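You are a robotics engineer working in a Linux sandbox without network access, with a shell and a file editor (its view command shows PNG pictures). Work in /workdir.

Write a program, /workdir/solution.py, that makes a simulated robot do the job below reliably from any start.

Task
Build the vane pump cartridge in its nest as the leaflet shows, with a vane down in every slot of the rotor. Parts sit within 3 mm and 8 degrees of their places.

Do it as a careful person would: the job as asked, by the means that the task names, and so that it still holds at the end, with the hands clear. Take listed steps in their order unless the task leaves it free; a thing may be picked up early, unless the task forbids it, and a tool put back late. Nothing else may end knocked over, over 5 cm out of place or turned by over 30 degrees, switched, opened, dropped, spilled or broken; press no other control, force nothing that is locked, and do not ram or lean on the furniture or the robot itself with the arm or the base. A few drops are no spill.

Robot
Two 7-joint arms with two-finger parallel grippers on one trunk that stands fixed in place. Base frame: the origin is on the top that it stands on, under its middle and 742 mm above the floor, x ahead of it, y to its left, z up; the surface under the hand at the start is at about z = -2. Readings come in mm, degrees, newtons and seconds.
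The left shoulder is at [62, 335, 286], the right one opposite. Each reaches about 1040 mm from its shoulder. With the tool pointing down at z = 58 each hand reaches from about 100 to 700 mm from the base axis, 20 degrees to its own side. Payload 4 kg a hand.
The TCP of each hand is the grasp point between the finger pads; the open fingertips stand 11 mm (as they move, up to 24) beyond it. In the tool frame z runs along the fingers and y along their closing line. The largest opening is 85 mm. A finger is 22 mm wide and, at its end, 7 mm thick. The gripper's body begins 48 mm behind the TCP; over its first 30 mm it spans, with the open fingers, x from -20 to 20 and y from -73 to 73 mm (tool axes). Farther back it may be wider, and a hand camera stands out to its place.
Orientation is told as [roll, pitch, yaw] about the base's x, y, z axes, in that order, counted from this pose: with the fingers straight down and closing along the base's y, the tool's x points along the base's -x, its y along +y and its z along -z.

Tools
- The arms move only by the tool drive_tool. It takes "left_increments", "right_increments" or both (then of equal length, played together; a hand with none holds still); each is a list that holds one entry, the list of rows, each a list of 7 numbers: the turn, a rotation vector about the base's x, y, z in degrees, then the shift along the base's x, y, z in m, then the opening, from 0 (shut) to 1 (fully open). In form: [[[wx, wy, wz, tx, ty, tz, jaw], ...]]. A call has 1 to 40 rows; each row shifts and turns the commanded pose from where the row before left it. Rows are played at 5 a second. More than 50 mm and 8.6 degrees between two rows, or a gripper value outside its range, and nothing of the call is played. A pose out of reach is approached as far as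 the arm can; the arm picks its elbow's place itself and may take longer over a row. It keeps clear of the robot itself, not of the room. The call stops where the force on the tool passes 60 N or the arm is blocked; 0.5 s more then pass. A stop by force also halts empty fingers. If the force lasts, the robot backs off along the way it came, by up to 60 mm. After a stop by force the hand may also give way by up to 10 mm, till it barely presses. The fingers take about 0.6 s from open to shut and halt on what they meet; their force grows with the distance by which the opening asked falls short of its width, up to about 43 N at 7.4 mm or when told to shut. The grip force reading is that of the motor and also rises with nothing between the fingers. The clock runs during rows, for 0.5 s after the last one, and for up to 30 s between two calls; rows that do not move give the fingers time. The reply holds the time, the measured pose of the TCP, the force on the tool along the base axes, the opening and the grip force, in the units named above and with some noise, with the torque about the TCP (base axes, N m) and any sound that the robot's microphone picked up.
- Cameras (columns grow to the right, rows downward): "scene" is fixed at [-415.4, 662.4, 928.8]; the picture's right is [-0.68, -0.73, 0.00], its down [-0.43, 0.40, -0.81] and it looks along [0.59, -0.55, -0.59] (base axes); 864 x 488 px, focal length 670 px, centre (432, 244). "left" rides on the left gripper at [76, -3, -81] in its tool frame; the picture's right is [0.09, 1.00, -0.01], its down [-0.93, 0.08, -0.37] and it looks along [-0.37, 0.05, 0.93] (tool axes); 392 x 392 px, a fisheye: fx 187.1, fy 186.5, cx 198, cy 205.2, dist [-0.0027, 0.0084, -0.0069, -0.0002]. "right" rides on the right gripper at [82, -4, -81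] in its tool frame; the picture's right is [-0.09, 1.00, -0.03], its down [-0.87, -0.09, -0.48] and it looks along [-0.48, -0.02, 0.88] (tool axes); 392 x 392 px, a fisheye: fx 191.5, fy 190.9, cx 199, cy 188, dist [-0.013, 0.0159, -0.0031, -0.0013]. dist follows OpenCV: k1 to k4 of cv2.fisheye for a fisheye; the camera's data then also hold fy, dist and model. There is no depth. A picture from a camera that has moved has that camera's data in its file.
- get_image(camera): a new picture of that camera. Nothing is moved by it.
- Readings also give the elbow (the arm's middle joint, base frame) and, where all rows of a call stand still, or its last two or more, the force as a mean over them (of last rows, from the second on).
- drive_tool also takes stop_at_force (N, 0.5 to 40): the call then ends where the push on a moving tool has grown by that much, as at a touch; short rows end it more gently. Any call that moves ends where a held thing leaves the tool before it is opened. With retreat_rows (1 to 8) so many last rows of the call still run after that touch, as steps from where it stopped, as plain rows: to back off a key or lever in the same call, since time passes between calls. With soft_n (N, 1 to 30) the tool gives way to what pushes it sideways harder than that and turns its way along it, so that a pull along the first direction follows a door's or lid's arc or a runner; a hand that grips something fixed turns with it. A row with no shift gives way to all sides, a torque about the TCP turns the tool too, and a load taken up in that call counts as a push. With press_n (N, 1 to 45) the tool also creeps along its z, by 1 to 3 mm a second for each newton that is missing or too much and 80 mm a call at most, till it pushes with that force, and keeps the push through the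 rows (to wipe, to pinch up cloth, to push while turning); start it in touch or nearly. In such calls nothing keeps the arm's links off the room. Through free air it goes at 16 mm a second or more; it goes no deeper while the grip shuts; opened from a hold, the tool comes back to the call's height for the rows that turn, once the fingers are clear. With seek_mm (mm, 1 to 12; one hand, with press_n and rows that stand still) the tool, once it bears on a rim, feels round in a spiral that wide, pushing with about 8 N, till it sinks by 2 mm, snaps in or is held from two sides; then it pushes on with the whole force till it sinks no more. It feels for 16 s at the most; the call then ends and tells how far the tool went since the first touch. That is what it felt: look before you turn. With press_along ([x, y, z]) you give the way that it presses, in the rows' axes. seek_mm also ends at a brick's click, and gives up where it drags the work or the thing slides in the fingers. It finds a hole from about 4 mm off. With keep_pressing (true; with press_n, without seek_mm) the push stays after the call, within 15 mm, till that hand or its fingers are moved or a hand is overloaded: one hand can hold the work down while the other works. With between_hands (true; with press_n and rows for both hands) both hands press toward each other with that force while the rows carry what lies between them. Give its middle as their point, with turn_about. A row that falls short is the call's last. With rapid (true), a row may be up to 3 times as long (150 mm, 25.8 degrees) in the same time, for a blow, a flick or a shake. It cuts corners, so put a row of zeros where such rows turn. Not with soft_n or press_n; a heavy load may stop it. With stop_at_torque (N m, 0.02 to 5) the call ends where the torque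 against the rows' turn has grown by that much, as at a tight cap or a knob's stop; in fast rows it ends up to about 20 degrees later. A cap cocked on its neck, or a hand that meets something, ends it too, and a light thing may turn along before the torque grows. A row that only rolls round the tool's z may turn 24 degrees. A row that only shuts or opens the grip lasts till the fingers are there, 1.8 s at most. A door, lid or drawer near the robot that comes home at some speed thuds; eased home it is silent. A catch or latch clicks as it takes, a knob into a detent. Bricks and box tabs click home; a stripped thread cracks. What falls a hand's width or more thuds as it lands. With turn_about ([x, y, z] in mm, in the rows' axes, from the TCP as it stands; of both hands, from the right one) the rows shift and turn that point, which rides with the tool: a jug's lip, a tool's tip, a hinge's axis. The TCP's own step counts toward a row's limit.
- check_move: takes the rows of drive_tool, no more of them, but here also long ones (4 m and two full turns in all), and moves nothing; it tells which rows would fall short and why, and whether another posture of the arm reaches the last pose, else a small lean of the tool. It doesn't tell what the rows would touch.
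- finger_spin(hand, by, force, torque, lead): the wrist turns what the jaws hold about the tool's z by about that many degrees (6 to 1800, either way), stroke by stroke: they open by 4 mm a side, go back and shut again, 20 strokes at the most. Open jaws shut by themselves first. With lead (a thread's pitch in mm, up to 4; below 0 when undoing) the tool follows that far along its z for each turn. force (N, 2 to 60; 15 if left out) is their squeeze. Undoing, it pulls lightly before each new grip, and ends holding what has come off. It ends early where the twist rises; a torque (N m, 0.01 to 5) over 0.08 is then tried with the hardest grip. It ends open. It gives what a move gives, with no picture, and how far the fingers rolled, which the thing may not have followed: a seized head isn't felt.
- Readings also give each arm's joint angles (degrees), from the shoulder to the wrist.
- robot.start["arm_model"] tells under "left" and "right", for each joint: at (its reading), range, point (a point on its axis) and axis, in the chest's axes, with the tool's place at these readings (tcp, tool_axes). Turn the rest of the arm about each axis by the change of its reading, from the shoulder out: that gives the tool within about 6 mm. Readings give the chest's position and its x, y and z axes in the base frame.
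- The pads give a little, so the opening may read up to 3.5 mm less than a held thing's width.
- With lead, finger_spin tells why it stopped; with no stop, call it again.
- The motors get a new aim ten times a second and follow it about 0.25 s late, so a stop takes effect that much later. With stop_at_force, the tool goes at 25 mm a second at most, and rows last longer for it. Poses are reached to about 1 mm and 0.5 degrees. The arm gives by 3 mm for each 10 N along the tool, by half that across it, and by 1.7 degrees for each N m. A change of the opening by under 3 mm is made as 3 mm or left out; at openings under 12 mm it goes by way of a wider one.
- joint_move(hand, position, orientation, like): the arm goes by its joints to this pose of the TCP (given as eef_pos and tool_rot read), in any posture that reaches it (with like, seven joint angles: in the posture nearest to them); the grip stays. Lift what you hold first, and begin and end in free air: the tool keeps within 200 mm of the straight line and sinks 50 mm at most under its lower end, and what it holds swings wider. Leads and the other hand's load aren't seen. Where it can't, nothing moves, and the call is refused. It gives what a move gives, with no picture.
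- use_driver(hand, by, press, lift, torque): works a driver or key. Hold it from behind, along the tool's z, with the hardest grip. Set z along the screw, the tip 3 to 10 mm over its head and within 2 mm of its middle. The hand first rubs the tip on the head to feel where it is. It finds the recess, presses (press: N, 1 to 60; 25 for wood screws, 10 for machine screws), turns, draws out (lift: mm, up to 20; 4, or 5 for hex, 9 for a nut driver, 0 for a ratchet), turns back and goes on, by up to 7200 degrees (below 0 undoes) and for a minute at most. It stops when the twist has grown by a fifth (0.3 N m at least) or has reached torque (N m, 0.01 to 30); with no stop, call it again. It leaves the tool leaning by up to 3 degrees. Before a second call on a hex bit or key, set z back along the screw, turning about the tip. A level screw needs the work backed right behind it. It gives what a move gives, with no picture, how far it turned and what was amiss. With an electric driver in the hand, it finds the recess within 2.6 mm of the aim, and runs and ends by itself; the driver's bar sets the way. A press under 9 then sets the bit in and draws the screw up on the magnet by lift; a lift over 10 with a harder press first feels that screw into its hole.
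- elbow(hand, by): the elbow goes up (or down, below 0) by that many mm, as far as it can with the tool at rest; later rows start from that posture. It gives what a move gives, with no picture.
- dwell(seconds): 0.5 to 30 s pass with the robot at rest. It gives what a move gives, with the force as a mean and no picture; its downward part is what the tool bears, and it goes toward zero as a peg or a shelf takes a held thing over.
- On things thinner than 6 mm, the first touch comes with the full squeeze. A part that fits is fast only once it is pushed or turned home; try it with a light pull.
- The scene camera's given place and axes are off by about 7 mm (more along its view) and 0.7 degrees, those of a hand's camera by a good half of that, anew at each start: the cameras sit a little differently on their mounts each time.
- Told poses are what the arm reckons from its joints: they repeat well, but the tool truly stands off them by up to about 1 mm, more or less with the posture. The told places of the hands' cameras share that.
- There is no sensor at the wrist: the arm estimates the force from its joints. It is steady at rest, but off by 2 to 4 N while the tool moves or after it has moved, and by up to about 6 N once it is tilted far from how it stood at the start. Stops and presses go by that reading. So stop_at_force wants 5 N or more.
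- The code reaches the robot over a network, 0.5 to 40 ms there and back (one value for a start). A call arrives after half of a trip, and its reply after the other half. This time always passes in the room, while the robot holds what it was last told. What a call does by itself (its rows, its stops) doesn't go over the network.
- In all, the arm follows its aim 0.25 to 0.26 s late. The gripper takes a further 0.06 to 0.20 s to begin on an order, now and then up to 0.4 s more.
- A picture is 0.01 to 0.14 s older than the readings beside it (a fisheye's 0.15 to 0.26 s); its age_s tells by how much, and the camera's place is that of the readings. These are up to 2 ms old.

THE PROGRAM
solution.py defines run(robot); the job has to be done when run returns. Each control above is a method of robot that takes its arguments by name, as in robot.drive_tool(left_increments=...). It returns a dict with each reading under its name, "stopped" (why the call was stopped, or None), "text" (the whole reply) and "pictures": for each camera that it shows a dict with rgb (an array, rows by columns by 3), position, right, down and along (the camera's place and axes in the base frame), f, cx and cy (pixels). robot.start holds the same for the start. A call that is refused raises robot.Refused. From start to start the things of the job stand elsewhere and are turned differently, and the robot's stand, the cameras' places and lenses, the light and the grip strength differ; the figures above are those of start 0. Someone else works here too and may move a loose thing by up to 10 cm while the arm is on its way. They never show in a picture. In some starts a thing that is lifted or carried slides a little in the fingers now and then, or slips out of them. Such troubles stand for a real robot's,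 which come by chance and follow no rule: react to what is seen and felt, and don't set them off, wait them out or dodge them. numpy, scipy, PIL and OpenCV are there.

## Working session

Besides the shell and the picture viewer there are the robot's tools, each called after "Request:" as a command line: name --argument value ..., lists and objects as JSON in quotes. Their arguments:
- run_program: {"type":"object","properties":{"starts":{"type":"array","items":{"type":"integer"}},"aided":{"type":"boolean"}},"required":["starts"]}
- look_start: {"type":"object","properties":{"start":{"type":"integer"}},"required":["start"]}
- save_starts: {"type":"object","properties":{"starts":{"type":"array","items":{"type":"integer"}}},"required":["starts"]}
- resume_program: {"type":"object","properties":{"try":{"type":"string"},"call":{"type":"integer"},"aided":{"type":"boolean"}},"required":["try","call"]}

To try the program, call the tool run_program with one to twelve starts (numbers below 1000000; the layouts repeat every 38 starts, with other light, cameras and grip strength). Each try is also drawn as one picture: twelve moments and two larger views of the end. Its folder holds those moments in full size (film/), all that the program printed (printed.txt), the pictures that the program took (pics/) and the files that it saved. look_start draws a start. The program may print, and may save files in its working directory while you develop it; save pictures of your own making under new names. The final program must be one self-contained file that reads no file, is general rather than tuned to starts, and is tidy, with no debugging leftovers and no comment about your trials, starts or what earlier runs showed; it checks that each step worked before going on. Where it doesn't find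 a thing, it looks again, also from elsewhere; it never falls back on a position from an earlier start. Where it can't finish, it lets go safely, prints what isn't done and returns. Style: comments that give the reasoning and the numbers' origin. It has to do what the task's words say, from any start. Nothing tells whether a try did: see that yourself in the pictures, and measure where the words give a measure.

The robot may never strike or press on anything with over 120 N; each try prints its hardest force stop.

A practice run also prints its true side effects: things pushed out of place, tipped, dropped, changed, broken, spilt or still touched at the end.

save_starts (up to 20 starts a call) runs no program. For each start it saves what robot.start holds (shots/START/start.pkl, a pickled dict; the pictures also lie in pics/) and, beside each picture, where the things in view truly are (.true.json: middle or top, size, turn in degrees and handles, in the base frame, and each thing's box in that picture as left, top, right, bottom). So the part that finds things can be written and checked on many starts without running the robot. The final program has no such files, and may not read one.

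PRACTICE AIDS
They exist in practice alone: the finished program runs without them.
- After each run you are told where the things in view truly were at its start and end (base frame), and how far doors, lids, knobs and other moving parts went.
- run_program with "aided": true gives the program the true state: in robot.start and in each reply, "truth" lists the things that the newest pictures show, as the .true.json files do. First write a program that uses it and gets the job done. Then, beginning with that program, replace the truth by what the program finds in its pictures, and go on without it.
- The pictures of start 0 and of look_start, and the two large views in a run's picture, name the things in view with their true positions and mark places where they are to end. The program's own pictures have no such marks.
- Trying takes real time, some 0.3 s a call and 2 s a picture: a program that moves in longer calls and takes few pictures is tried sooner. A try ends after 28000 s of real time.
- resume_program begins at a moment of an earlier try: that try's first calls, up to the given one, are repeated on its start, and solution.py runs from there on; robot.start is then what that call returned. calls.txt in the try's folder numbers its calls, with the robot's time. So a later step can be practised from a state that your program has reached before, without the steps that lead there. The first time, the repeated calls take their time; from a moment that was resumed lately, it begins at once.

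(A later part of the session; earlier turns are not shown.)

View /workdir/v/sc0.png

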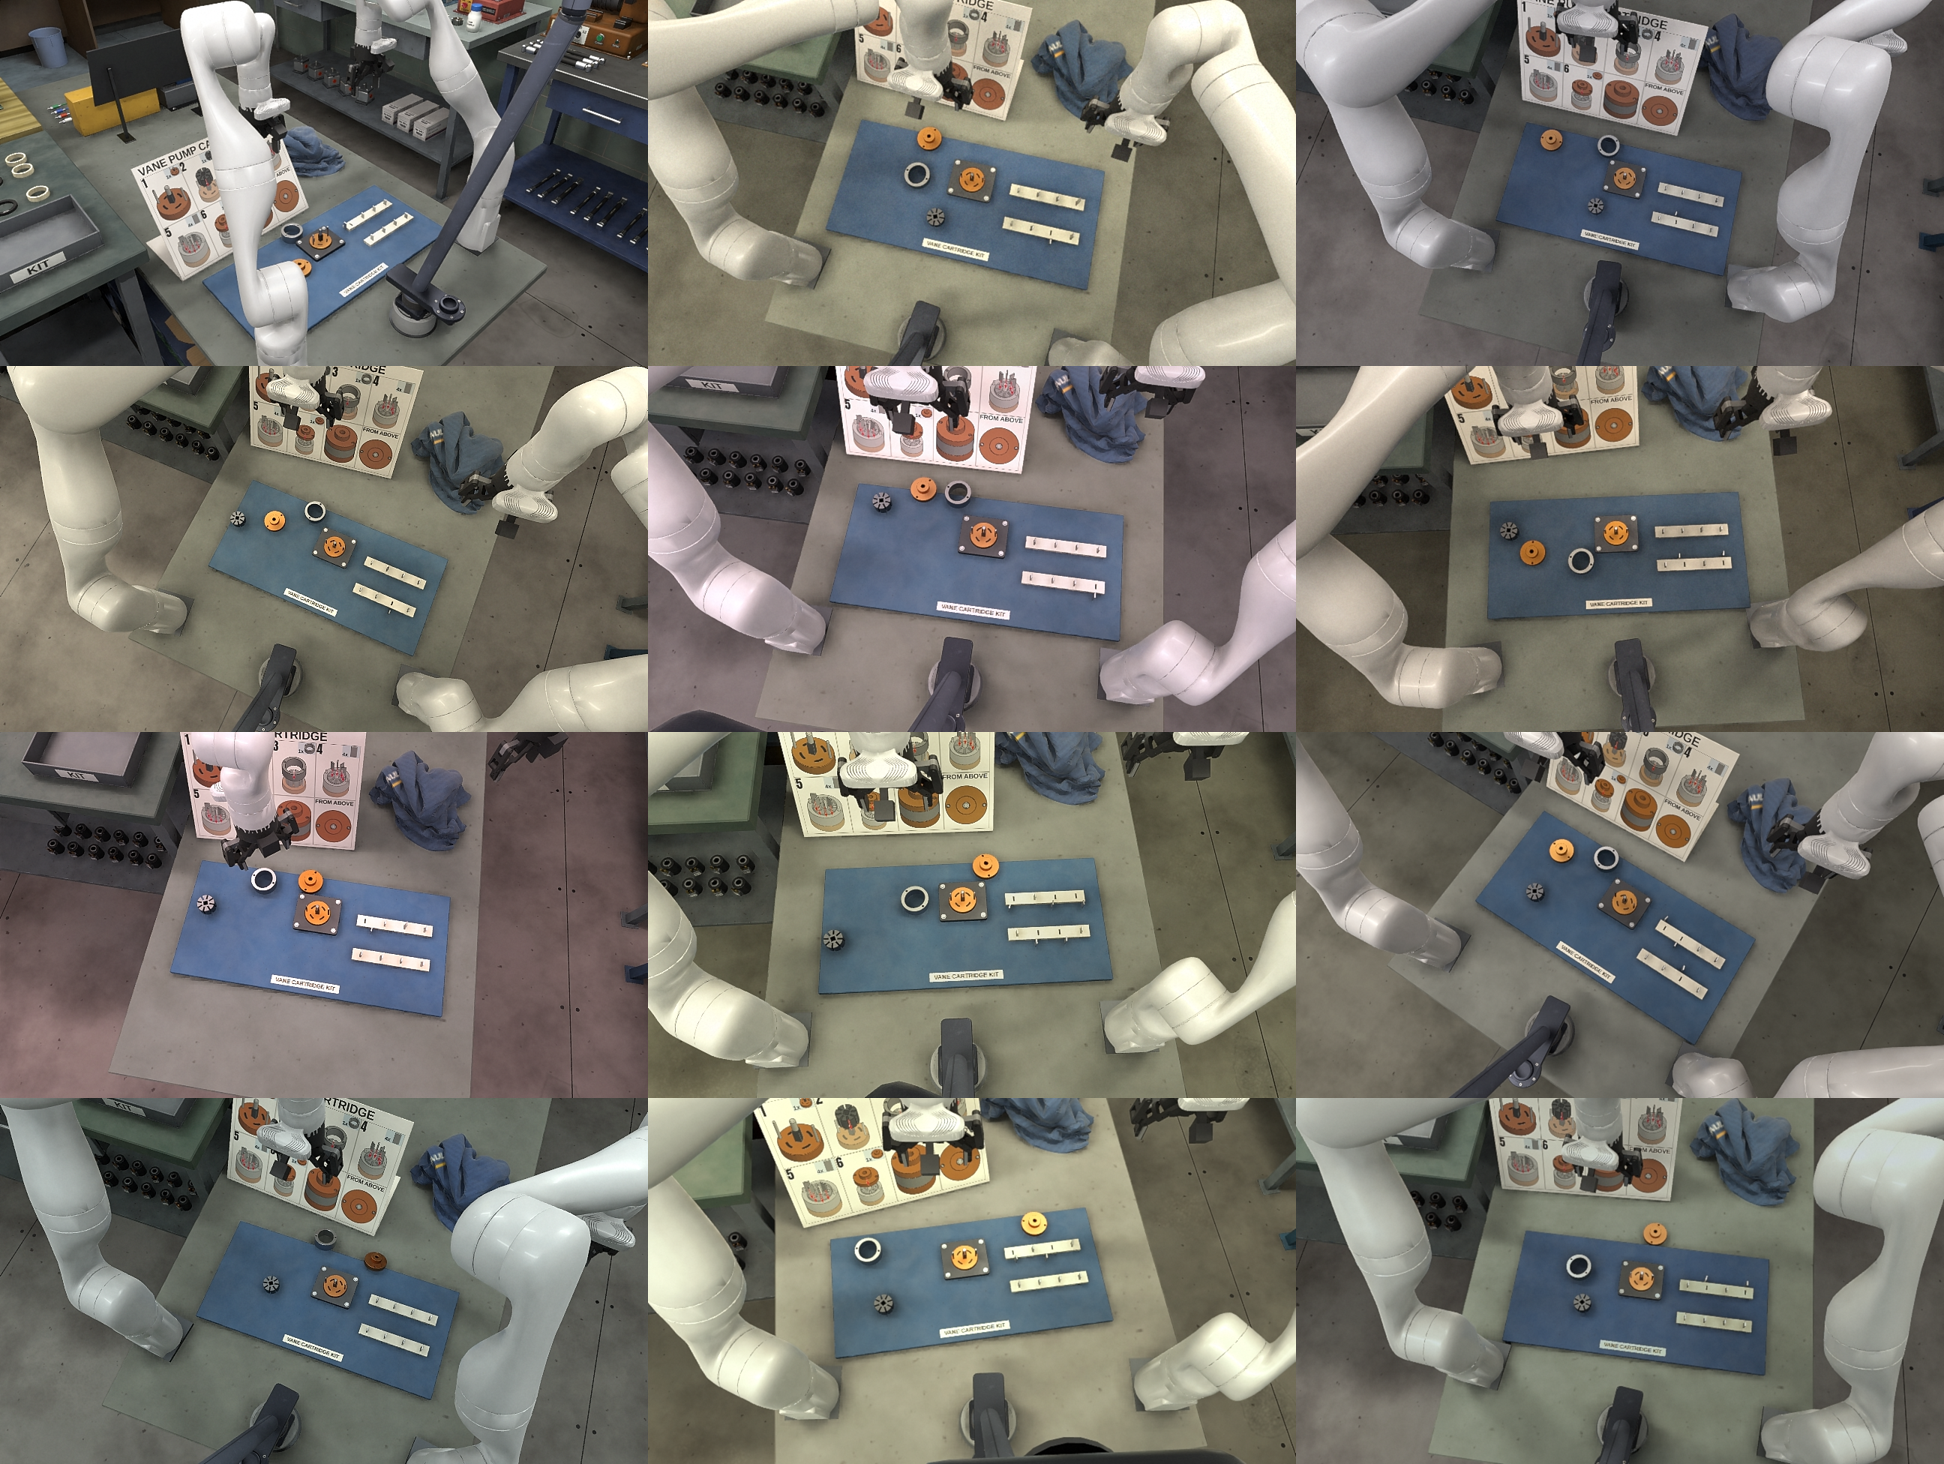

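```bash
cd /workdir; cat > survey.py <<'E'
import json,pickle,numpy as np
def things(s):
    th={}
    for c in ('scene','left','right'):
        for t in json.load(open(f'shots/{s}/pics/000_{c}.true.json'))['things']:
            k=(t['name'],tuple(t.get('centre',t.get('top',[]))))
            th[k]=t
    return list(th.values())
if __name__=='__main__':
  for s in range(38):
    d=pickle.load(open(f'shots/{s}/start.pkl','rb'))
    T=things(s)
    g=lambda n:[t for t in T if t['name']==n]
    def f(n):
        t=g(n)
        if not t: return '-'
        t=t[0]; return '(%d,%d,%d y%d%s)'%(*t['centre'][:2],t['foot_top_z'][0],t['yaw'],' T%d'%t['tilt'] if t['tilt'] else '')
    v=g('pump vane')
    print(s,'D',g('cartridge base plate')[0]['size'][0],'base',f('cartridge base plate'),'rot',f('slotted rotor'),'ring',f('cam ring'),'top',f('top port plate'),'leaf',f('vane cartridge leaflet'),'nv',len(v),[t['tilt'] for t in v if t['tilt']], 'cam',d['pictures']['scene']['position'].astype(int))
E
python3 survey.py
```

```text
0 D 59.0 base (317,-1,10 y-91) rot (237,218,10 y-176) ring (392,34,10 y-80) top (282,101,10 y-90) leaf (557,123,-2 y-89) nv 8 [] cam [-415  662  928]
1 D 63.0 base (385,11,6 y-84) rot (266,64,6 y120) ring (351,144,6 y83) top (456,151,6 y168) leaf (664,196,-7 y-88) nv 8 [7, 15, 7, 7, 20] cam [  86  -93 1036]
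2 D 55.0 base (286,-4,10 y-95) rot (205,56,10 y-6) ring (362,48,10 y129) top (360,196,10 y83) leaf (540,78,-2 y-96) nv 8 [] cam [  14  -21 1045]
3 D 57.0 base (354,-35,10 y-97) rot (352,240,10 y9) ring (432,44,10 y-20) top (377,143,10 y-33) leaf (687,83,-2 y-88) nv 8 [] cam [  98  -92 1000]
4 D 59.0 base (316,-12,9 y-89) rot (363,224,9 y-75) ring (407,59,9 y-113) top (411,139,9 y-25) leaf (585,134,-3 y-89) nv 6 [] cam [-68 -59 978]
5 D 58.0 base (321,-13,11 y-96) rot (361,233,11 y-13) ring (265,76,11 y-119) top (303,186,11 y-8) leaf (643,105,-1 y-91) nv 8 [] cam [  62   18 1013]
6 D 62.0 base (520,-484,7 y50) rot (361,-708,7 y-18) ring (377,-556,7 y36) top (436,-456,7 y-58) leaf (208,-422,-6 y54) nv 3 [6, 13, 6] cam [ 858 -655 1029]
7 D 56.0 base (332,-20,9 y-89) rot (253,241,9 y-69) ring (335,79,9 y44) top (411,-72,9 y13) leaf (602,117,-3 y-90) nv 6 [] cam [-78 -16 991]
8 D 61.0 base (347,-19,9 y-97) rot (274,187,9 y-152) ring (428,70,9 y-17) top (400,182,9 y71) leaf (630,94,-4 y-95) nv 8 [] cam [  71 -129 1006]
9 D 55.0 base (341,23,2 y-83) rot (276,161,2 y130) ring (444,100,-11 y-67 T15) top (448,-36,-11 y15 T22) leaf (599,210,-9 y-88) nv 8 [] cam [  -7 -109 1038]
10 D 54.0 base (329,37,11 y-83) rot (231,200,11 y-138) ring (348,237,11 y-98) top (407,-112,11 y76) leaf (563,206,0 y-75) nv 7 [] cam [-82  28 974]
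11 D 56.0 base (327,33,5 y-84) rot (241,150,5 y57) ring (322,179,5 y60) top (452,27,-6 y171) leaf (614,232,-6 y-82) nv 8 [] cam [ -23  -14 1049]
12 D 59.0 base (343,-17,10 y-96) rot (274,60,10 y170) ring (468,70,-4 y-115 T16) top (345,207,10 y148) leaf (671,99,-2 y-88) nv 8 [] cam [ 166  -84 1013]
13 D 57.0 base (663,47,5 y96) rot (746,-175,5 y-89) ring (567,12,-9 y-162 T24) top (739,-81,5 y29) leaf (390,-140,-6 y97) nv 0 [] cam [ 894   58 1006]
14 D 56.0 base (675,6,5 y91) rot (684,-262,5 y97) ring (598,-154,5 y80) top (596,212,5 y91) leaf (379,-165,-7 y88) nv 0 [] cam [1008   52  986]
15 D 54.0 base (380,-7,8 y-92) rot (305,90,8 y41) ring (442,196,8 y-17) top (453,115,8 y93) leaf (682,138,-3 y-101) nv 8 [] cam [  -6   22 1005]
16 D 54.0 base (276,-2,3 y-84) rot (163,230,3 y-135) ring (263,223,3 y172) top (409,-65,-9 y-94) leaf (574,199,-9 y-84) nv 8 [] cam [ -81  -56 1040]
17 D 54.0 base (685,30,11 y94) rot (735,-238,11 y-169) ring (654,-171,11 y162) top (613,-97,11 y-140) leaf (394,-147,0 y104) nv 1 [] cam [ 920  669 1141]
18 D 59.0 base (322,-13,12 y-90) rot (250,105,12 y50) ring (292,185,12 y134) top (367,172,12 y96) leaf (558,84,0 y-92) nv 4 [] cam [ 31  86 995]
19 D 61.0 base (332,31,11 y-88) rot (221,119,11 y148) ring (410,9,11 y-27) top (389,160,11 y17) leaf (602,199,-2 y-80) nv 8 [4, 4, 4, 5, 4, 4] cam [  45   -5 1027]
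20 D 56.0 base (323,-5,10 y-87) rot (248,279,10 y125) ring (278,220,10 y83) top (423,148,-4 y30 T16) leaf (615,156,-1 y-90) nv 8 [] cam [  21  121 1017]
21 D 54.0 base (328,1,7 y-89) rot (263,113,7 y165) ring (416,-176,7 y52) top (383,187,7 y-110) leaf (588,163,-4 y-82) nv 7 [] cam [  3 143 980]
22 D 54.0 base (342,15,3 y-86) rot (309,276,3 y146) ring (378,163,3 y-86) top (277,216,3 y91) leaf (581,149,-8 y-88) nv 8 [] cam [ 48  85 991]
23 D 57.0 base (321,-3,10 y-88) rot (374,230,10 y135) ring (274,226,10 y76) top (443,-5,-1 y-8) leaf (594,157,-1 y-87) nv 8 [] cam [ 58 772 463]
24 D 59.0 base (357,-26,11 y-91) rot (270,32,11 y-57) ring (436,26,11 y-175) top (431,96,11 y116) leaf (679,113,-1 y-88) nv 8 [] cam [ -11 -118 1050]
25 D 56.0 base (347,-6,3 y-92) rot (322,278,3 y-154) ring (439,166,3 y-127) top (439,52,3 y119) leaf (639,144,-9 y-87) nv 8 [] cam [ 79  38 995]
26 D 63.0 base (335,-29,13 y-93) rot (268,99,13 y-69) ring (426,-26,13 y168) top (343,148,13 y-82) leaf (635,114,0 y-96) nv 8 [7, 11, 7, 6, 6, 6] cam [-102 -408  872]
27 D 59.0 base (343,15,6 y-87) rot (235,269,6 y68) ring (263,174,6 y-51) top (441,-196,6 y-25) leaf (584,151,-6 y-86) nv 8 [] cam [  68   45 1013]
28 D 56.0 base (351,2,9 y-88) rot (404,220,9 y167) ring (370,155,9 y37) top (424,127,9 y-130) leaf (636,165,-2 y-93) nv 8 [] cam [ -52 -499  832]
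29 D 59.0 base (349,47,11 y-83) rot (277,118,11 y-66) ring (426,141,11 y96) top (359,258,11 y-45) leaf (602,245,-1 y-83) nv 6 [] cam [ 103    2 1029]
30 D 54.0 base (317,-49,3 y-96) rot (246,-11,3 y39) ring (400,-3,3 y-179) top (436,142,-11 y-37 T20) leaf (593,87,-8 y-101) nv 8 [4] cam [-77 465 801]
31 D 60.0 base (334,-41,6 y-95) rot (257,214,6 y98) ring (414,-3,6 y177) top (318,64,6 y13) leaf (647,91,-6 y-93) nv 8 [] cam [-103 -112 1016]
32 D 55.0 base (323,-19,10 y-90) rot (256,88,10 y-132) ring (303,172,10 y-59) top (432,-23,-3 y14 T15) leaf (617,137,-2 y-87) nv 8 [] cam [-109 -271 1305]
33 D 55.0 base (374,4,11 y-85) rot (288,115,11 y28) ring (462,16,11 y22) top (439,141,11 y6) leaf (650,186,0 y-87) nv 8 [] cam [  21 -170  998]
34 D 56.0 base (354,-24,2 y-92) rot (279,53,2 y-4) ring (366,123,2 y-83) top (433,2,2 y63) leaf (620,105,-10 y-97) nv 8 [] cam [  50    3 1040]
35 D 54.0 base (306,-25,8 y-94) rot (248,103,8 y-159) ring (348,174,8 y70) top (348,49,8 y153) leaf (587,108,-3 y-104) nv 7 [] cam [-181 -372  817]
36 D 54.0 base (333,-32,9 y-96) rot (280,174,9 y-131) ring (386,-145,9 y45) top (349,182,9 y59) leaf (590,92,-2 y-98) nv 8 [] cam [-33 -66 975]
37 D 55.0 base (326,13,10 y-84) rot (226,197,10 y50) ring (363,155,10 y174) top (412,-48,10 y115) leaf (637,190,-2 y-80) nv 8 [] cam [  -3 -191 1017]
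```

View /workdir/v/sc1.png

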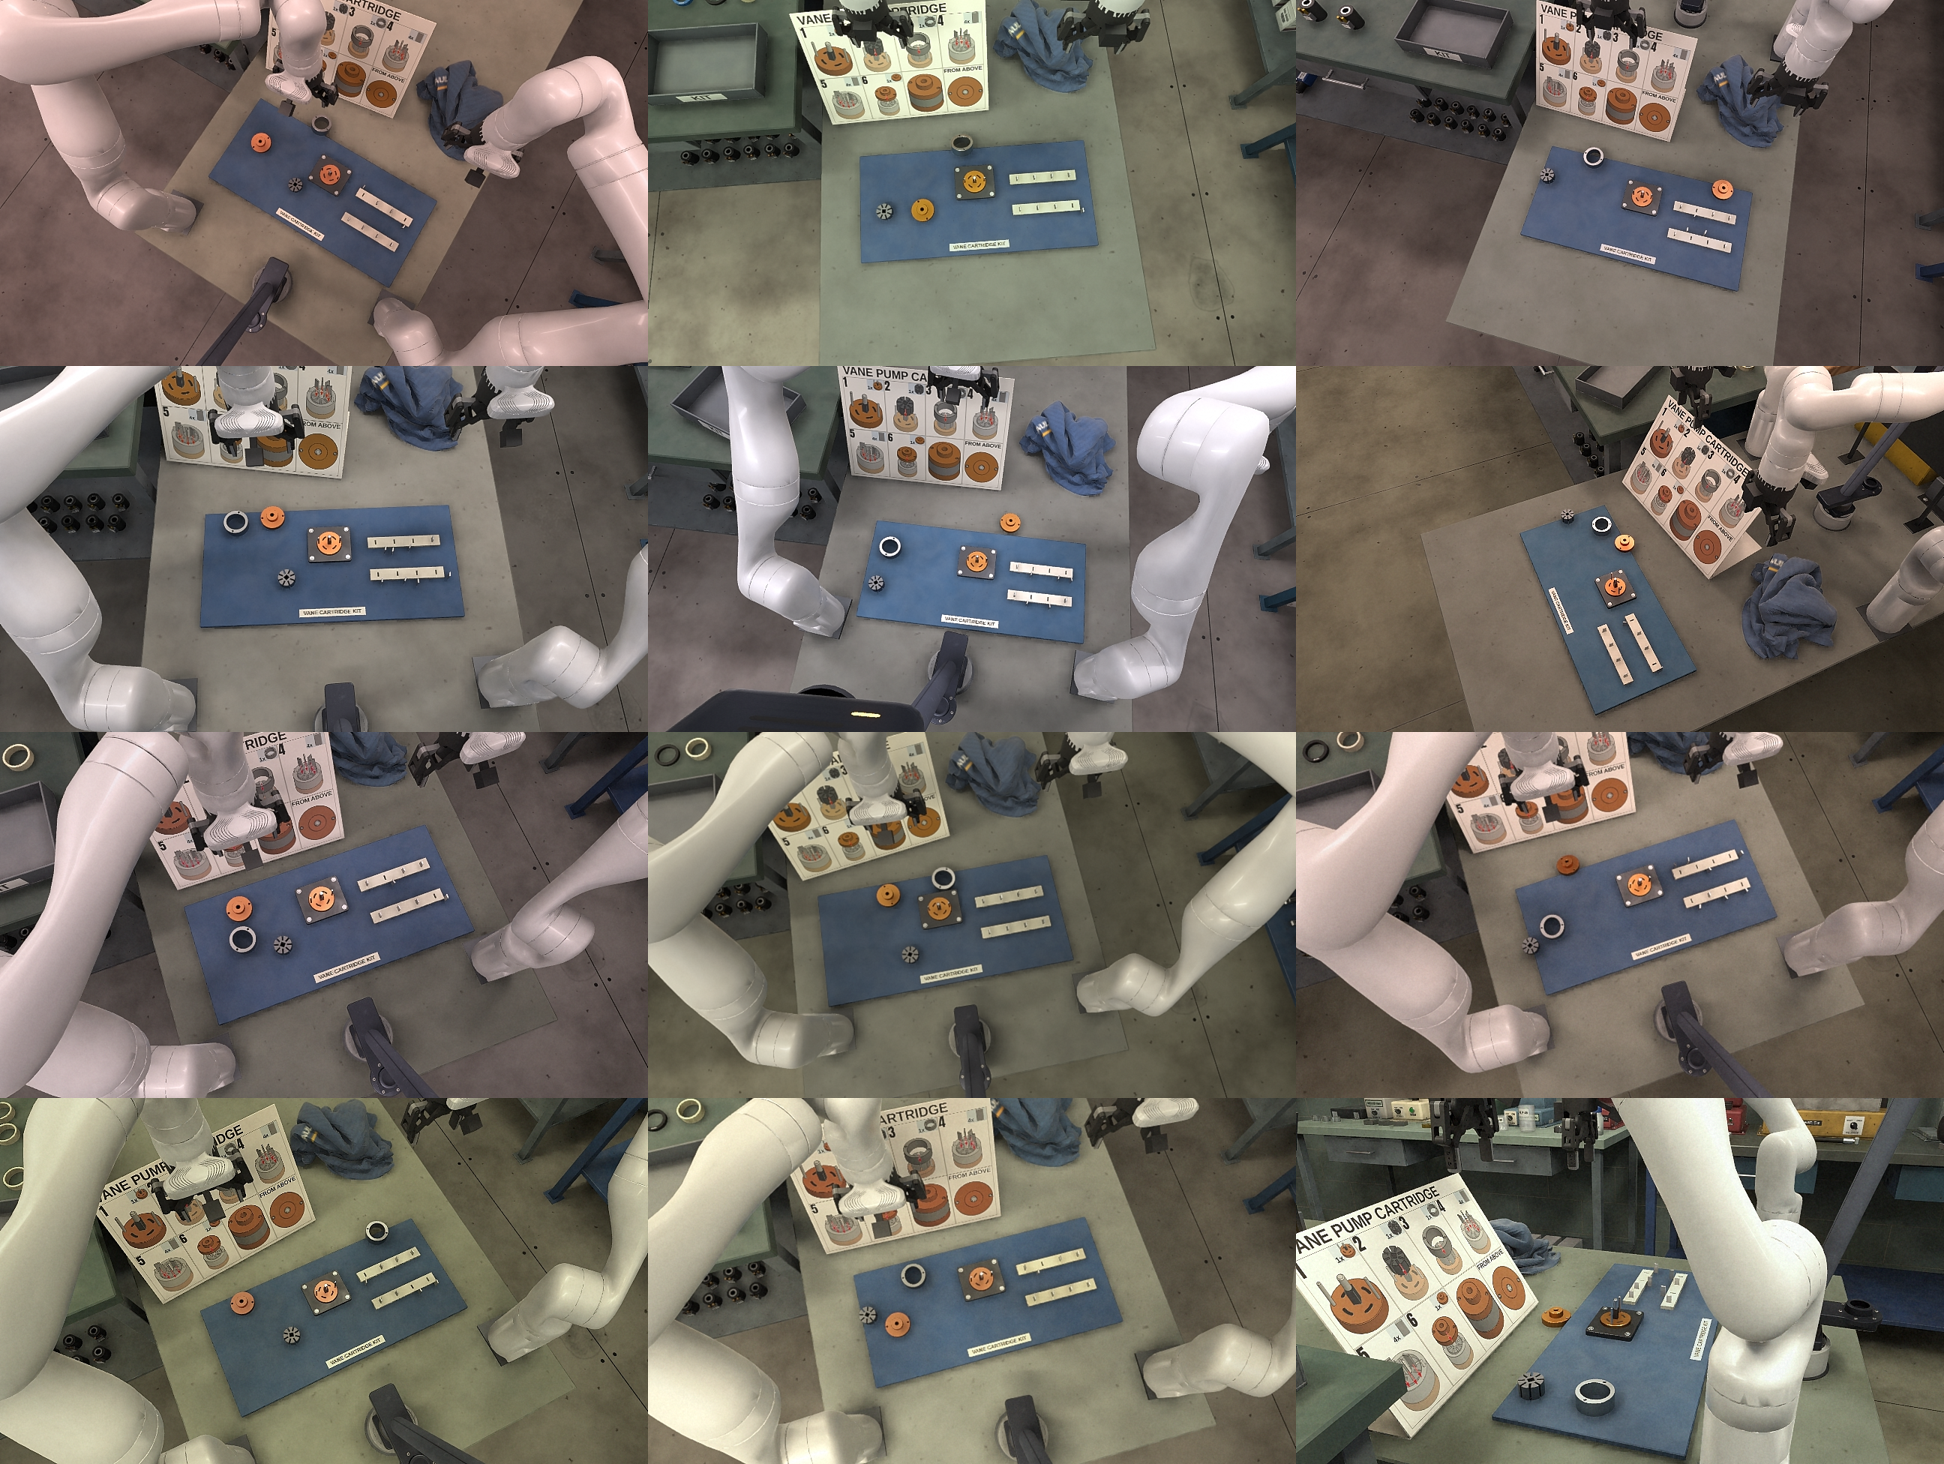

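View /workdir/v/sc2.png

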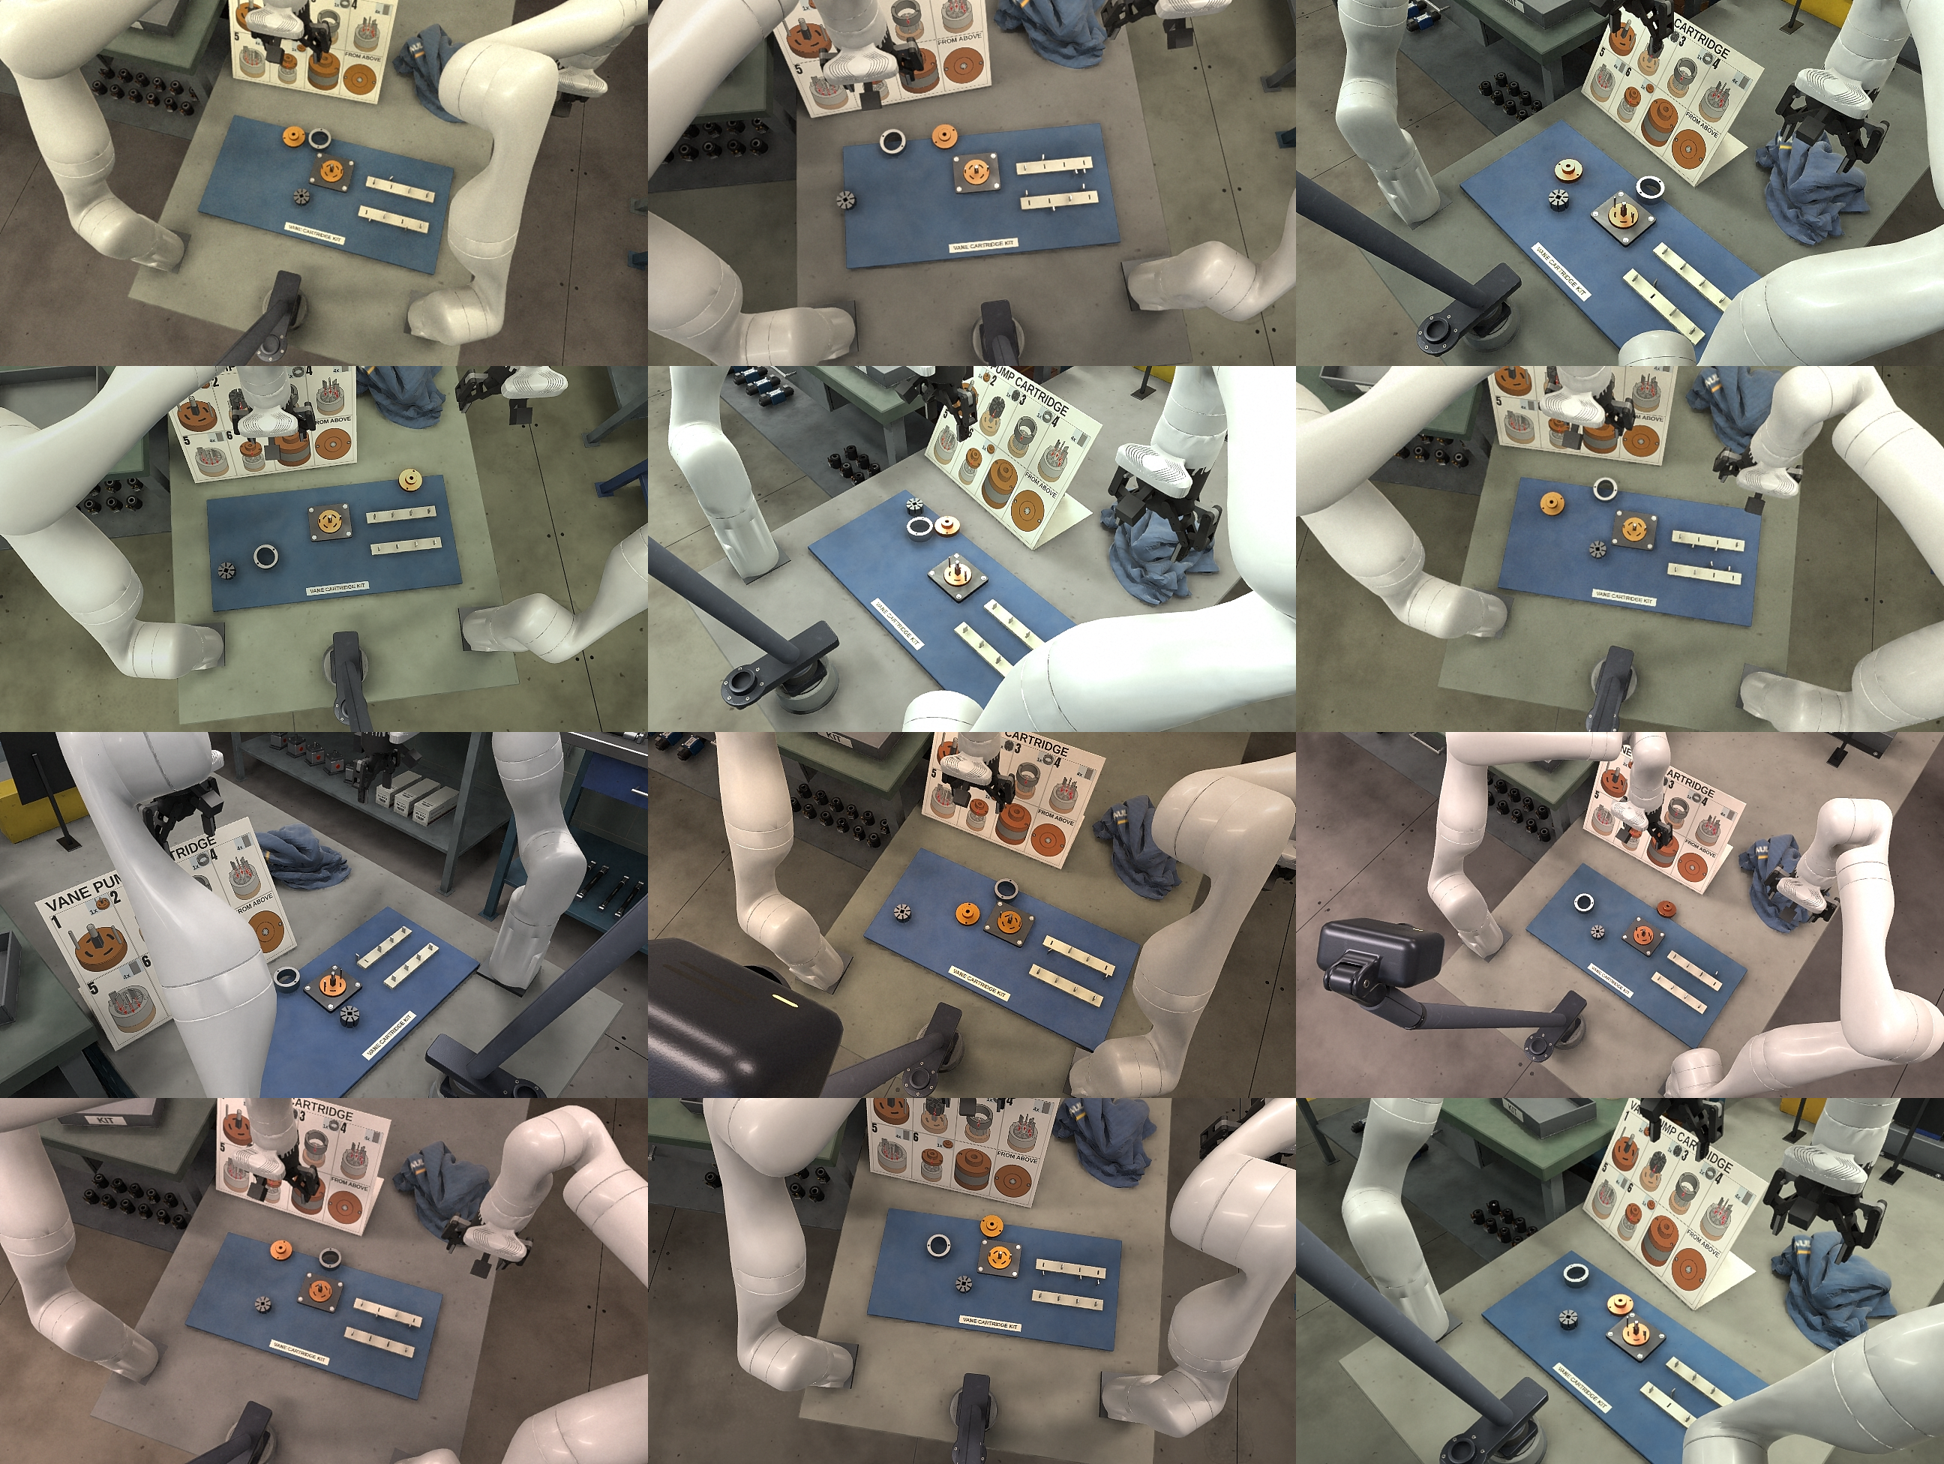

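```bash
cd /workdir; cat > base_lib.py <<'E'
import numpy as np, cv2, pickle, time
from scipy.spatial.transform import Rotation as Rot
R0=np.diag([-1.,1.,-1.])
def rpy(r,p,y): return Rot.from_euler('xyz',[r,p,y],degrees=True).as_matrix()@R0
class Arm:
    def __init__(s,robot,side,st):
        s.robot=robot;s.side=side;s.read(st);s.p=s.mp.copy();s.R=s.mR.copy();s.jaw=min(1,st[side+'_opening']/85)
    def read(s,r):
        s.last=r;s.mp=np.array(r[s.side+'_eef_pos'],float);s.mR=rpy(*r[s.side+'_tool_rot'])
    def go(s,p=None,R=None,jaw=None,v=40,w=8,hold=0,**kw):
        p=s.p if p is None else np.array(p,float);R=s.R if R is None else R
        jaw=s.jaw if jaw is None else jaw
        rv=Rot.from_matrix(R@s.R.T).as_rotvec(degrees=True);d=p-s.p
        n=int(max(1,np.ceil(np.linalg.norm(d)/v),np.ceil(np.linalg.norm(rv)/w)))
        rows=[[*(rv/n),*(d/n/1000),jaw]]*n+[[0,0,0,0,0,0,jaw]]*hold
        for i in range(0,len(rows),40):
            r=s.robot.drive_tool(**{s.side+'_increments':[[list(map(float,x)) for x in rows[i:i+40]]]},**kw)
        s.read(r);s.p=p;s.R=R;s.jaw=jaw
        return r
E
cat > e1.py <<'E'
def run(robot):
    st=robot.start
    T={t['name']:t for t in st['truth']} if isinstance(st['truth'],list) else st['truth']
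    print(st['truth'])
    L=Arm(robot,'left',st);Rr=Arm(robot,'right',st)
    log=[]
    def shot(a,tag):
        t=time.time()
        r=robot.get_image(camera=a.side)
        print(tag,time.time()-t,r['text'], r.keys())
        log.append((tag,r['pictures'][a.side],a.mp,a.mR))
    t=time.time()
    r=L.go([380,123,250])
    print(time.time()-t,r['text'],r.keys(),r['pictures'].keys())
    for y in (230,123,20):
        L.go([400,y,240],rpy(0,-35,0),hold=1);shot(L,'leaf')
    for y in (20,123,230):
        L.go([440,y,300],rpy(0,-35,0),hold=1);shot(L,'leaf')
    L.go([350,50,200],rpy(0,0,0))
    for n in ['cartridge base plate','cam ring','top port plate','slotted rotor']:
        c=np.array(T[n]['centre'])
        L.go([c[0]+40,c[1],120],rpy(0,0,0));
        L.go([c[0]+40,c[1],85 if 'base' in n else 60],rpy(0,0,0),hold=1);shot(L,n)
        L.go([c[0]-30,c[1],85 if 'base' in n or 'ring' in n else 60],rpy(0,0,0),hold=1);shot(L,n)
        L.go([c[0],c[1],120],rpy(0,0,0));
    L.go([300,200,200])
    Rr.go([350,-170,200]);Rr.go([350,-130,60],hold=1);shot(Rr,'vanes')
    Rr.go([300,-130,60],hold=1);shot(Rr,'vanes')
    r=Rr.go(jaw=0,hold=3);print(r['text']);shot(Rr,'vanes')
    pickle.dump(log,open('log.pkl','wb'))
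E
cat base_lib.py e1.py > solution.py
```

```text
(no output)
```

Request:
run_program --starts '[0]' --aided true

```text
start 0: the program ran to its end; ended at 39 s after 46 calls; force stops 0; side effects: none; picture: runs/004_start0/film.png
truly, at the start (base frame, mm): slotted rotor middle [237.0, 218.0, 22.0], turned -176.0 degrees; cam ring middle [392.0, 34.0, 22.0], turned -80.0 degrees; pump vane middle [233.0, -110.0, 22.0], turned -177.0 degrees; pump vane middle [232.0, -156.0, 22.0], turned 178.0 degrees; pump vane middle [231.0, -201.0, 22.0], turned -4.0 degrees; pump vane middle [230.0, -247.0, 22.0], turned 179.0 degrees; pump vane middle [317.0, -92.0, 22.0], turned -1.0 degrees; pump vane middle [313.0, -158.0, 22.0], turned 179.0 degrees; pump vane middle [312.0, -203.0, 22.0], turned 179.0 degrees; pump vane middle [311.0, -249.0, 22.0], turned -178.0 degrees; top port plate middle [282.0, 101.0, 22.0], turned -90.0 degrees; vane cartridge leaflet middle [557.0, 123.0, 130.0], turned -89.0 degrees; cartridge base plate middle [317.0, -1.0, 38.0], turned -91.0 degrees; blue works t-shirt middle [686.0, -233.0, 36.0], its own corners (two of the hem, then the upper outer ends) [[627.0, -352.0, -1.0], [662.0, -277.0, -1.0], [752.0, -255.0, -1.0], [556.0, -298.0, -1.0]], the middle of its top edge [711.0, -115.0, -1.0], 14% lying open; vane cartridge kit board middle [271.0, 0.0, 9.0], turned -91.0 degrees
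truly, at the end (base frame, mm): slotted rotor middle [237.0, 218.0, 22.0], turned -176.0 degrees; cam ring middle [392.0, 34.0, 22.0], turned -80.0 degrees; pump vane middle [233.0, -110.0, 22.0], turned -177.0 degrees; pump vane middle [232.0, -156.0, 22.0], turned 178.0 degrees; pump vane middle [231.0, -201.0, 22.0], turned -4.0 degrees; pump vane middle [230.0, -247.0, 22.0], turned 179.0 degrees; pump vane middle [317.0, -92.0, 22.0], turned -1.0 degrees; pump vane middle [313.0, -158.0, 22.0], turned 179.0 degrees; pump vane middle [312.0, -203.0, 22.0], turned 179.0 degrees; pump vane middle [311.0, -249.0, 22.0], turned -178.0 degrees; top port plate middle [282.0, 101.0, 22.0], turned -90.0 degrees; cartridge base plate middle [317.0, -1.0, 38.0], turned -91.0 degrees; vane cartridge kit board middle [271.0, 0.0, 9.0], turned -91.0 degrees; vane cartridge leaflet middle [557.0, 123.0, 130.0], turned -89.0 degrees; blue works t-shirt middle [686.0, -233.0, 36.0], its own corners (two of the hem, then the upper outer ends) [[627.0, -352.0, -1.0], [662.0, -277.0, -1.0], [752.0, -255.0, -1.0], [556.0, -298.0, -1.0]], the middle of its top edge [711.0, -115.0, -1.0], 14% lying open
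truly, parts that move: cylinder spares box left back ear turns from 90 (shut) to 0 (open) degrees: 0 at the start, 0 to 0 on the way, 0 at the end; cylinder spares box left side turns from 90 (shut) to 0 (open) degrees: 0 at the start, 0 to 0 on the way, 0 at the end
, 'chest axes', 'truth', 'pictures']) dict_keys([])
leaf 0.5460195541381836 taken dict_keys(['stopped', 'text', 'taken', 'truth', 'pictures'])
leaf 0.44901132583618164 taken dict_keys(['stopped', 'text', 'taken', 'truth', 'pictures'])
leaf 0.5897426605224609 taken dict_keys(['stopped', 'text', 'taken', 'truth', 'pictures'])
leaf 0.4463365077972412 taken dict_keys(['stopped', 'text', 'taken', 'truth', 'pictures'])
leaf 0.45252370834350586 taken dict_keys(['stopped', 'text', 'taken', 'truth', 'pictures'])
leaf 0.45921945571899414 taken dict_keys(['stopped', 'text', 'taken', 'truth', 'pictures'])
cartridge base plate 0.48335981369018555 taken dict_keys(['stopped', 'text', 'taken', 'truth', 'pictures'])
cartridge base plate 0.4455757141113281 taken dict_keys(['stopped', 'text', 'taken', 'truth', 'pictures'])
cam ring 0.4440739154815674 taken dict_keys(['stopped', 'text', 'taken', 'truth', 'pictures'])
cam ring 0.40593647956848145 taken dict_keys(['stopped', 'text', 'taken', 'truth', 'pictures'])
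top port plate 0.53938889503479 taken dict_keys(['stopped', 'text', 'taken', 'truth', 'pictures'])
top port plate 0.3946385383605957 taken dict_keys(['stopped', 'text', 'taken', 'truth', 'pictures'])
slotted rotor 0.4496634006500244 taken dict_keys(['stopped', 'text', 'taken', 'truth', 'pictures'])
slotted rotor 0.5184881687164307 taken dict_keys(['stopped', 'text', 'taken', 'truth', 'pictures'])
vanes 0.5344476699829102 taken dict_keys(['stopped', 'text', 'taken', 'truth', 'pictures'])
vanes 0.3932678699493408 taken dict_keys(['stopped', 'text', 'taken', 'truth', 'pictures'])
time: 38.9
left_eef_pos: [345.3, 199.6, 200.1]
left_tool_rot: [0.2, -0.1, -0.1]
left_wrist_force: [0.1, -0.3, 0.9]
left_mean force: [0.12, -0.26, 0.86]
left_moment: [0.05, -0.01, -0.06]
left_opening: 85.2
left_gripper_force: 0.0
left_joint angles: [-27.7, 20.2, -65.9, 117.4, 22.6, 56.2, 130.2]
left_elbow: [179.9, 403.1, 683.0]
right_eef_pos: [299.9, -130.6, 59.4]
right_tool_rot: [0.0, 0.0, 0.0]
right_wrist_force: [1.7, -0.8, -0.2]
right_mean force: [1.76, -0.86, -0.17]
right_moment: [0.11, 0.35, -0.12]
right_opening: 0.0
right_gripper_force: 34.1
right_joint angles: [87.2, 46.5, 72.0, 132.1, -62.4, 51.1, -152.3]
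right_elbow: [85.0, -21.0, 571.0]
right joints allow a turn about the tool's z of: [30.0, -360.0]
chest position: [0.0, -0.1, 285.8]
chest axes: [[1.0, 0.0, 0.0], [0.0, 1.0, 0.0], [0.0, 0.0, 1.0]]
vanes 0.4871671199798584 taken dict_keys(['stopped', 'text', 'taken', 'truth', 'pictures'])
```

```bash
cd /workdir; ls runs/004_start0 runs/004_start0/pics; head -c 6000 runs/004_start0/printed.txt | tail -c 2500; head -50 runs/004_start0/calls.txt | cut -c1-200; cat > mont.py <<'E'
import sys,cv2,numpy as np
def mont(ims,cols,out,scale=1):
    ims=[cv2.resize(i,None,fx=scale,fy=scale,interpolation=cv2.INTER_CUBIC) if scale!=1 else i for i in ims]
    h=max(i.shape[0] for i in ims);w=max(i.shape[1] for i in ims)
    rows=-(-len(ims)//cols);M=np.zeros((rows*h,cols*w,3),np.uint8)
    for k,i in enumerate(ims):
        if i.ndim==2:i=np.dstack([i]*3)
        M[k//cols*h:k//cols*h+i.shape[0],k%cols*w:k%cols*w+i.shape[1]]=i
    cv2.imwrite(out,M[...,::-1])
E
python3 -c "
import pickle;from mont import *
L=pickle.load(open('runs/004_start0/log.pkl','rb'))
mont([np.ascontiguousarray(l[1]['rgb'][::-1,::-1]) for l in L[:6]],3,'v/a.png',1.6)
mont([np.ascontiguousarray(l[1]['rgb']) for l in L[6:]],4,'v/b.png',1.25)
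for l in L: print(l[0],l[2])
"
```

```text
runs/004_start0:
calls.txt
film
film.png
log.pkl
pics
printed.txt
solution.py

runs/004_start0/pics:
000_left.json
000_left.png
000_right.json
000_right.png
000_scene.json
000_scene.png
003_left.json
003_left.png
005_left.json
005_left.png
008_left.json
008_left.png
010_left.json
010_left.png
012_left.json
012_left.png
014_left.json
014_left.png
019_left.json
019_left.png
021_left.json
021_left.png
026_left.json
026_left.png
028_left.json
028_left.png
033_left.json
033_left.png
035_left.json
035_left.png
039_left.json
039_left.png
042_left.json
042_left.png
048_right.json
048_right.png
050_right.json
050_right.png
052_right.json
052_right.png
, 'chest axes', 'truth', 'pictures']) dict_keys([])
leaf 0.5460195541381836 taken dict_keys(['stopped', 'text', 'taken', 'truth', 'pictures'])
leaf 0.44901132583618164 taken dict_keys(['stopped', 'text', 'taken', 'truth', 'pictures'])
leaf 0.5897426605224609 taken dict_keys(['stopped', 'text', 'taken', 'truth', 'pictures'])
leaf 0.4463365077972412 taken dict_keys(['stopped', 'text', 'taken', 'truth', 'pictures'])
leaf 0.45252370834350586 taken dict_keys(['stopped', 'text', 'taken', 'truth', 'pictures'])
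leaf 0.45921945571899414 taken dict_keys(['stopped', 'text', 'taken', 'truth', 'pictures'])
cartridge base plate 0.48335981369018555 taken dict_keys(['stopped', 'text', 'taken', 'truth', 'pictures'])
cartridge base plate 0.4455757141113281 taken dict_keys(['stopped', 'text', 'taken', 'truth', 'pictures'])
cam ring 0.4440739154815674 taken dict_keys(['stopped', 'text', 'taken', 'truth', 'pictures'])
cam ring 0.40593647956848145 taken dict_keys(['stopped', 'text', 'taken', 'truth', 'pictures'])
top port plate 0.53938889503479 taken dict_keys(['stopped', 'text', 'taken', 'truth', 'pictures'])
top port plate 0.3946385383605957 taken dict_keys(['stopped', 'text', 'taken', 'truth', 'pictures'])
slotted rotor 0.4496634006500244 taken dict_keys(['stopped', 'text', 'taken', 'truth', 'pictures'])
slotted rotor 0.5184881687164307 taken dict_keys(['stopped', 'text', 'taken', 'truth', 'pictures'])
vanes 0.5344476699829102 taken dict_keys(['stopped', 'text', 'taken', 'truth', 'pictures'])
vanes 0.3932678699493408 taken dict_keys(['stopped', 'text', 'taken', 'truth', 'pictures'])
time: 38.9
left_eef_pos: [345.3, 199.6, 200.1]
left_tool_rot: [0.2, -0.1, -0.1]
left_wrist_force: [0.1, -0.3, 0.9]
left_mean force: [0.12, -0.26, 0.86]
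left_moment: [0.05, -0.01, -0.06]
left_opening: 85.2
left_gripper_force: 0.0
left_joint angles: [-27.7, 20.2, -65.9, 117.4, 22.6, 56.2, 130.2]
left_elbow: [179.9, 403.1, 683.0]
right_eef_pos: [299.9, -130.6, 59.4]
right_tool_rot: [0.0, 0.0, 0.0]
right_wrist_force: [1.7, -0.8, -0.2]
right_mean force: [1.76, -0.86, -0.17]
right_moment: [0.11, 0.35, -0.12]
right_opening: 0.0
right_gripper_force: 34.1
right_joint angles: [87.2, 46.5, 72.0, 132.1, -62.4, 51.1, -152.3]
right_elbow: [85.0, -21.0, 571.0]
right joints allow a turn about the tool's z of: [30.0, -360.0]
chest position: [0.0, -0.1, 285.8]
chest axes: [[1.0, 0.0, 0.0], [0.0, 1.0, 0.0], [0.0, 0.0, 1.0]]
vanes 0.4871671199798584 taken dict_keys(['stopped', 'text', 'taken', 'truth', 'pictures'])
1 1.3 s drive_tool
2 3.1 s drive_tool
3 3.2 s get_image
4 4.7 s drive_tool
5 4.8 s get_image
6 6.2 s drive_tool
7 6.3 s get_image
8 7.4 s drive_tool
9 7.5 s get_image
10 8.8 s drive_tool
11 8.8 s get_image
12 10.2 s drive_tool
13 10.2 s get_image
14 12.1 s drive_tool
15 13.4 s drive_tool
16 14.3 s drive_tool
17 14.3 s get_image
18 15.5 s drive_tool
19 15.5 s get_image
20 16.4 s drive_tool
21 17.9 s drive_tool
22 19.1 s drive_tool
23 19.1 s get_image
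24 20.2 s drive_tool
25 20.3 s get_image
26 21.2 s drive_tool
27 22.4 s drive_tool
28 23.5 s drive_tool
29 23.5 s get_image
30 24.6 s drive_tool
31 24.7 s get_image
32 25.6 s drive_tool
33 26.8 s drive_tool
34 27.9 s drive_tool
35 27.9 s get_image
36 29.5 s drive_tool
37 29.5 s get_image
38 30.6 s drive_tool
39 31.7 s drive_tool
40 34.0 s drive_tool
41 35.5 s drive_tool
42 35.5 s get_image
43 36.7 s drive_tool
44 36.7 s get_image
45 38.9 s drive_tool
46 38.9 s get_image
leaf [400.2 229.8 240. ]
leaf [399.8 122.5 240. ]
leaf [399.7  19.5 239.5]
leaf [440.1  20.4 300.6]
leaf [439.9 122.9 299.8]
leaf [440.2 230.4 299.9]
cartridge base plate [356.4  -0.9  84.5]
cartridge base plate [286.7  -0.8  84.7]
cam ring [431.4  34.   59.4]
cam ring [361.8  34.4  85.1]
top port plate [321.8 101.5  59.7]
top port plate [252.4 101.3  59.5]
slotted rotor [276.  218.   59.3]
slotted rotor [252.5 217.8  59.9]
vanes [ 349.9 -130.4   60.1]
vanes [ 299.7 -130.5   59.5]
vanes [ 299.9 -130.6   59.4]
```

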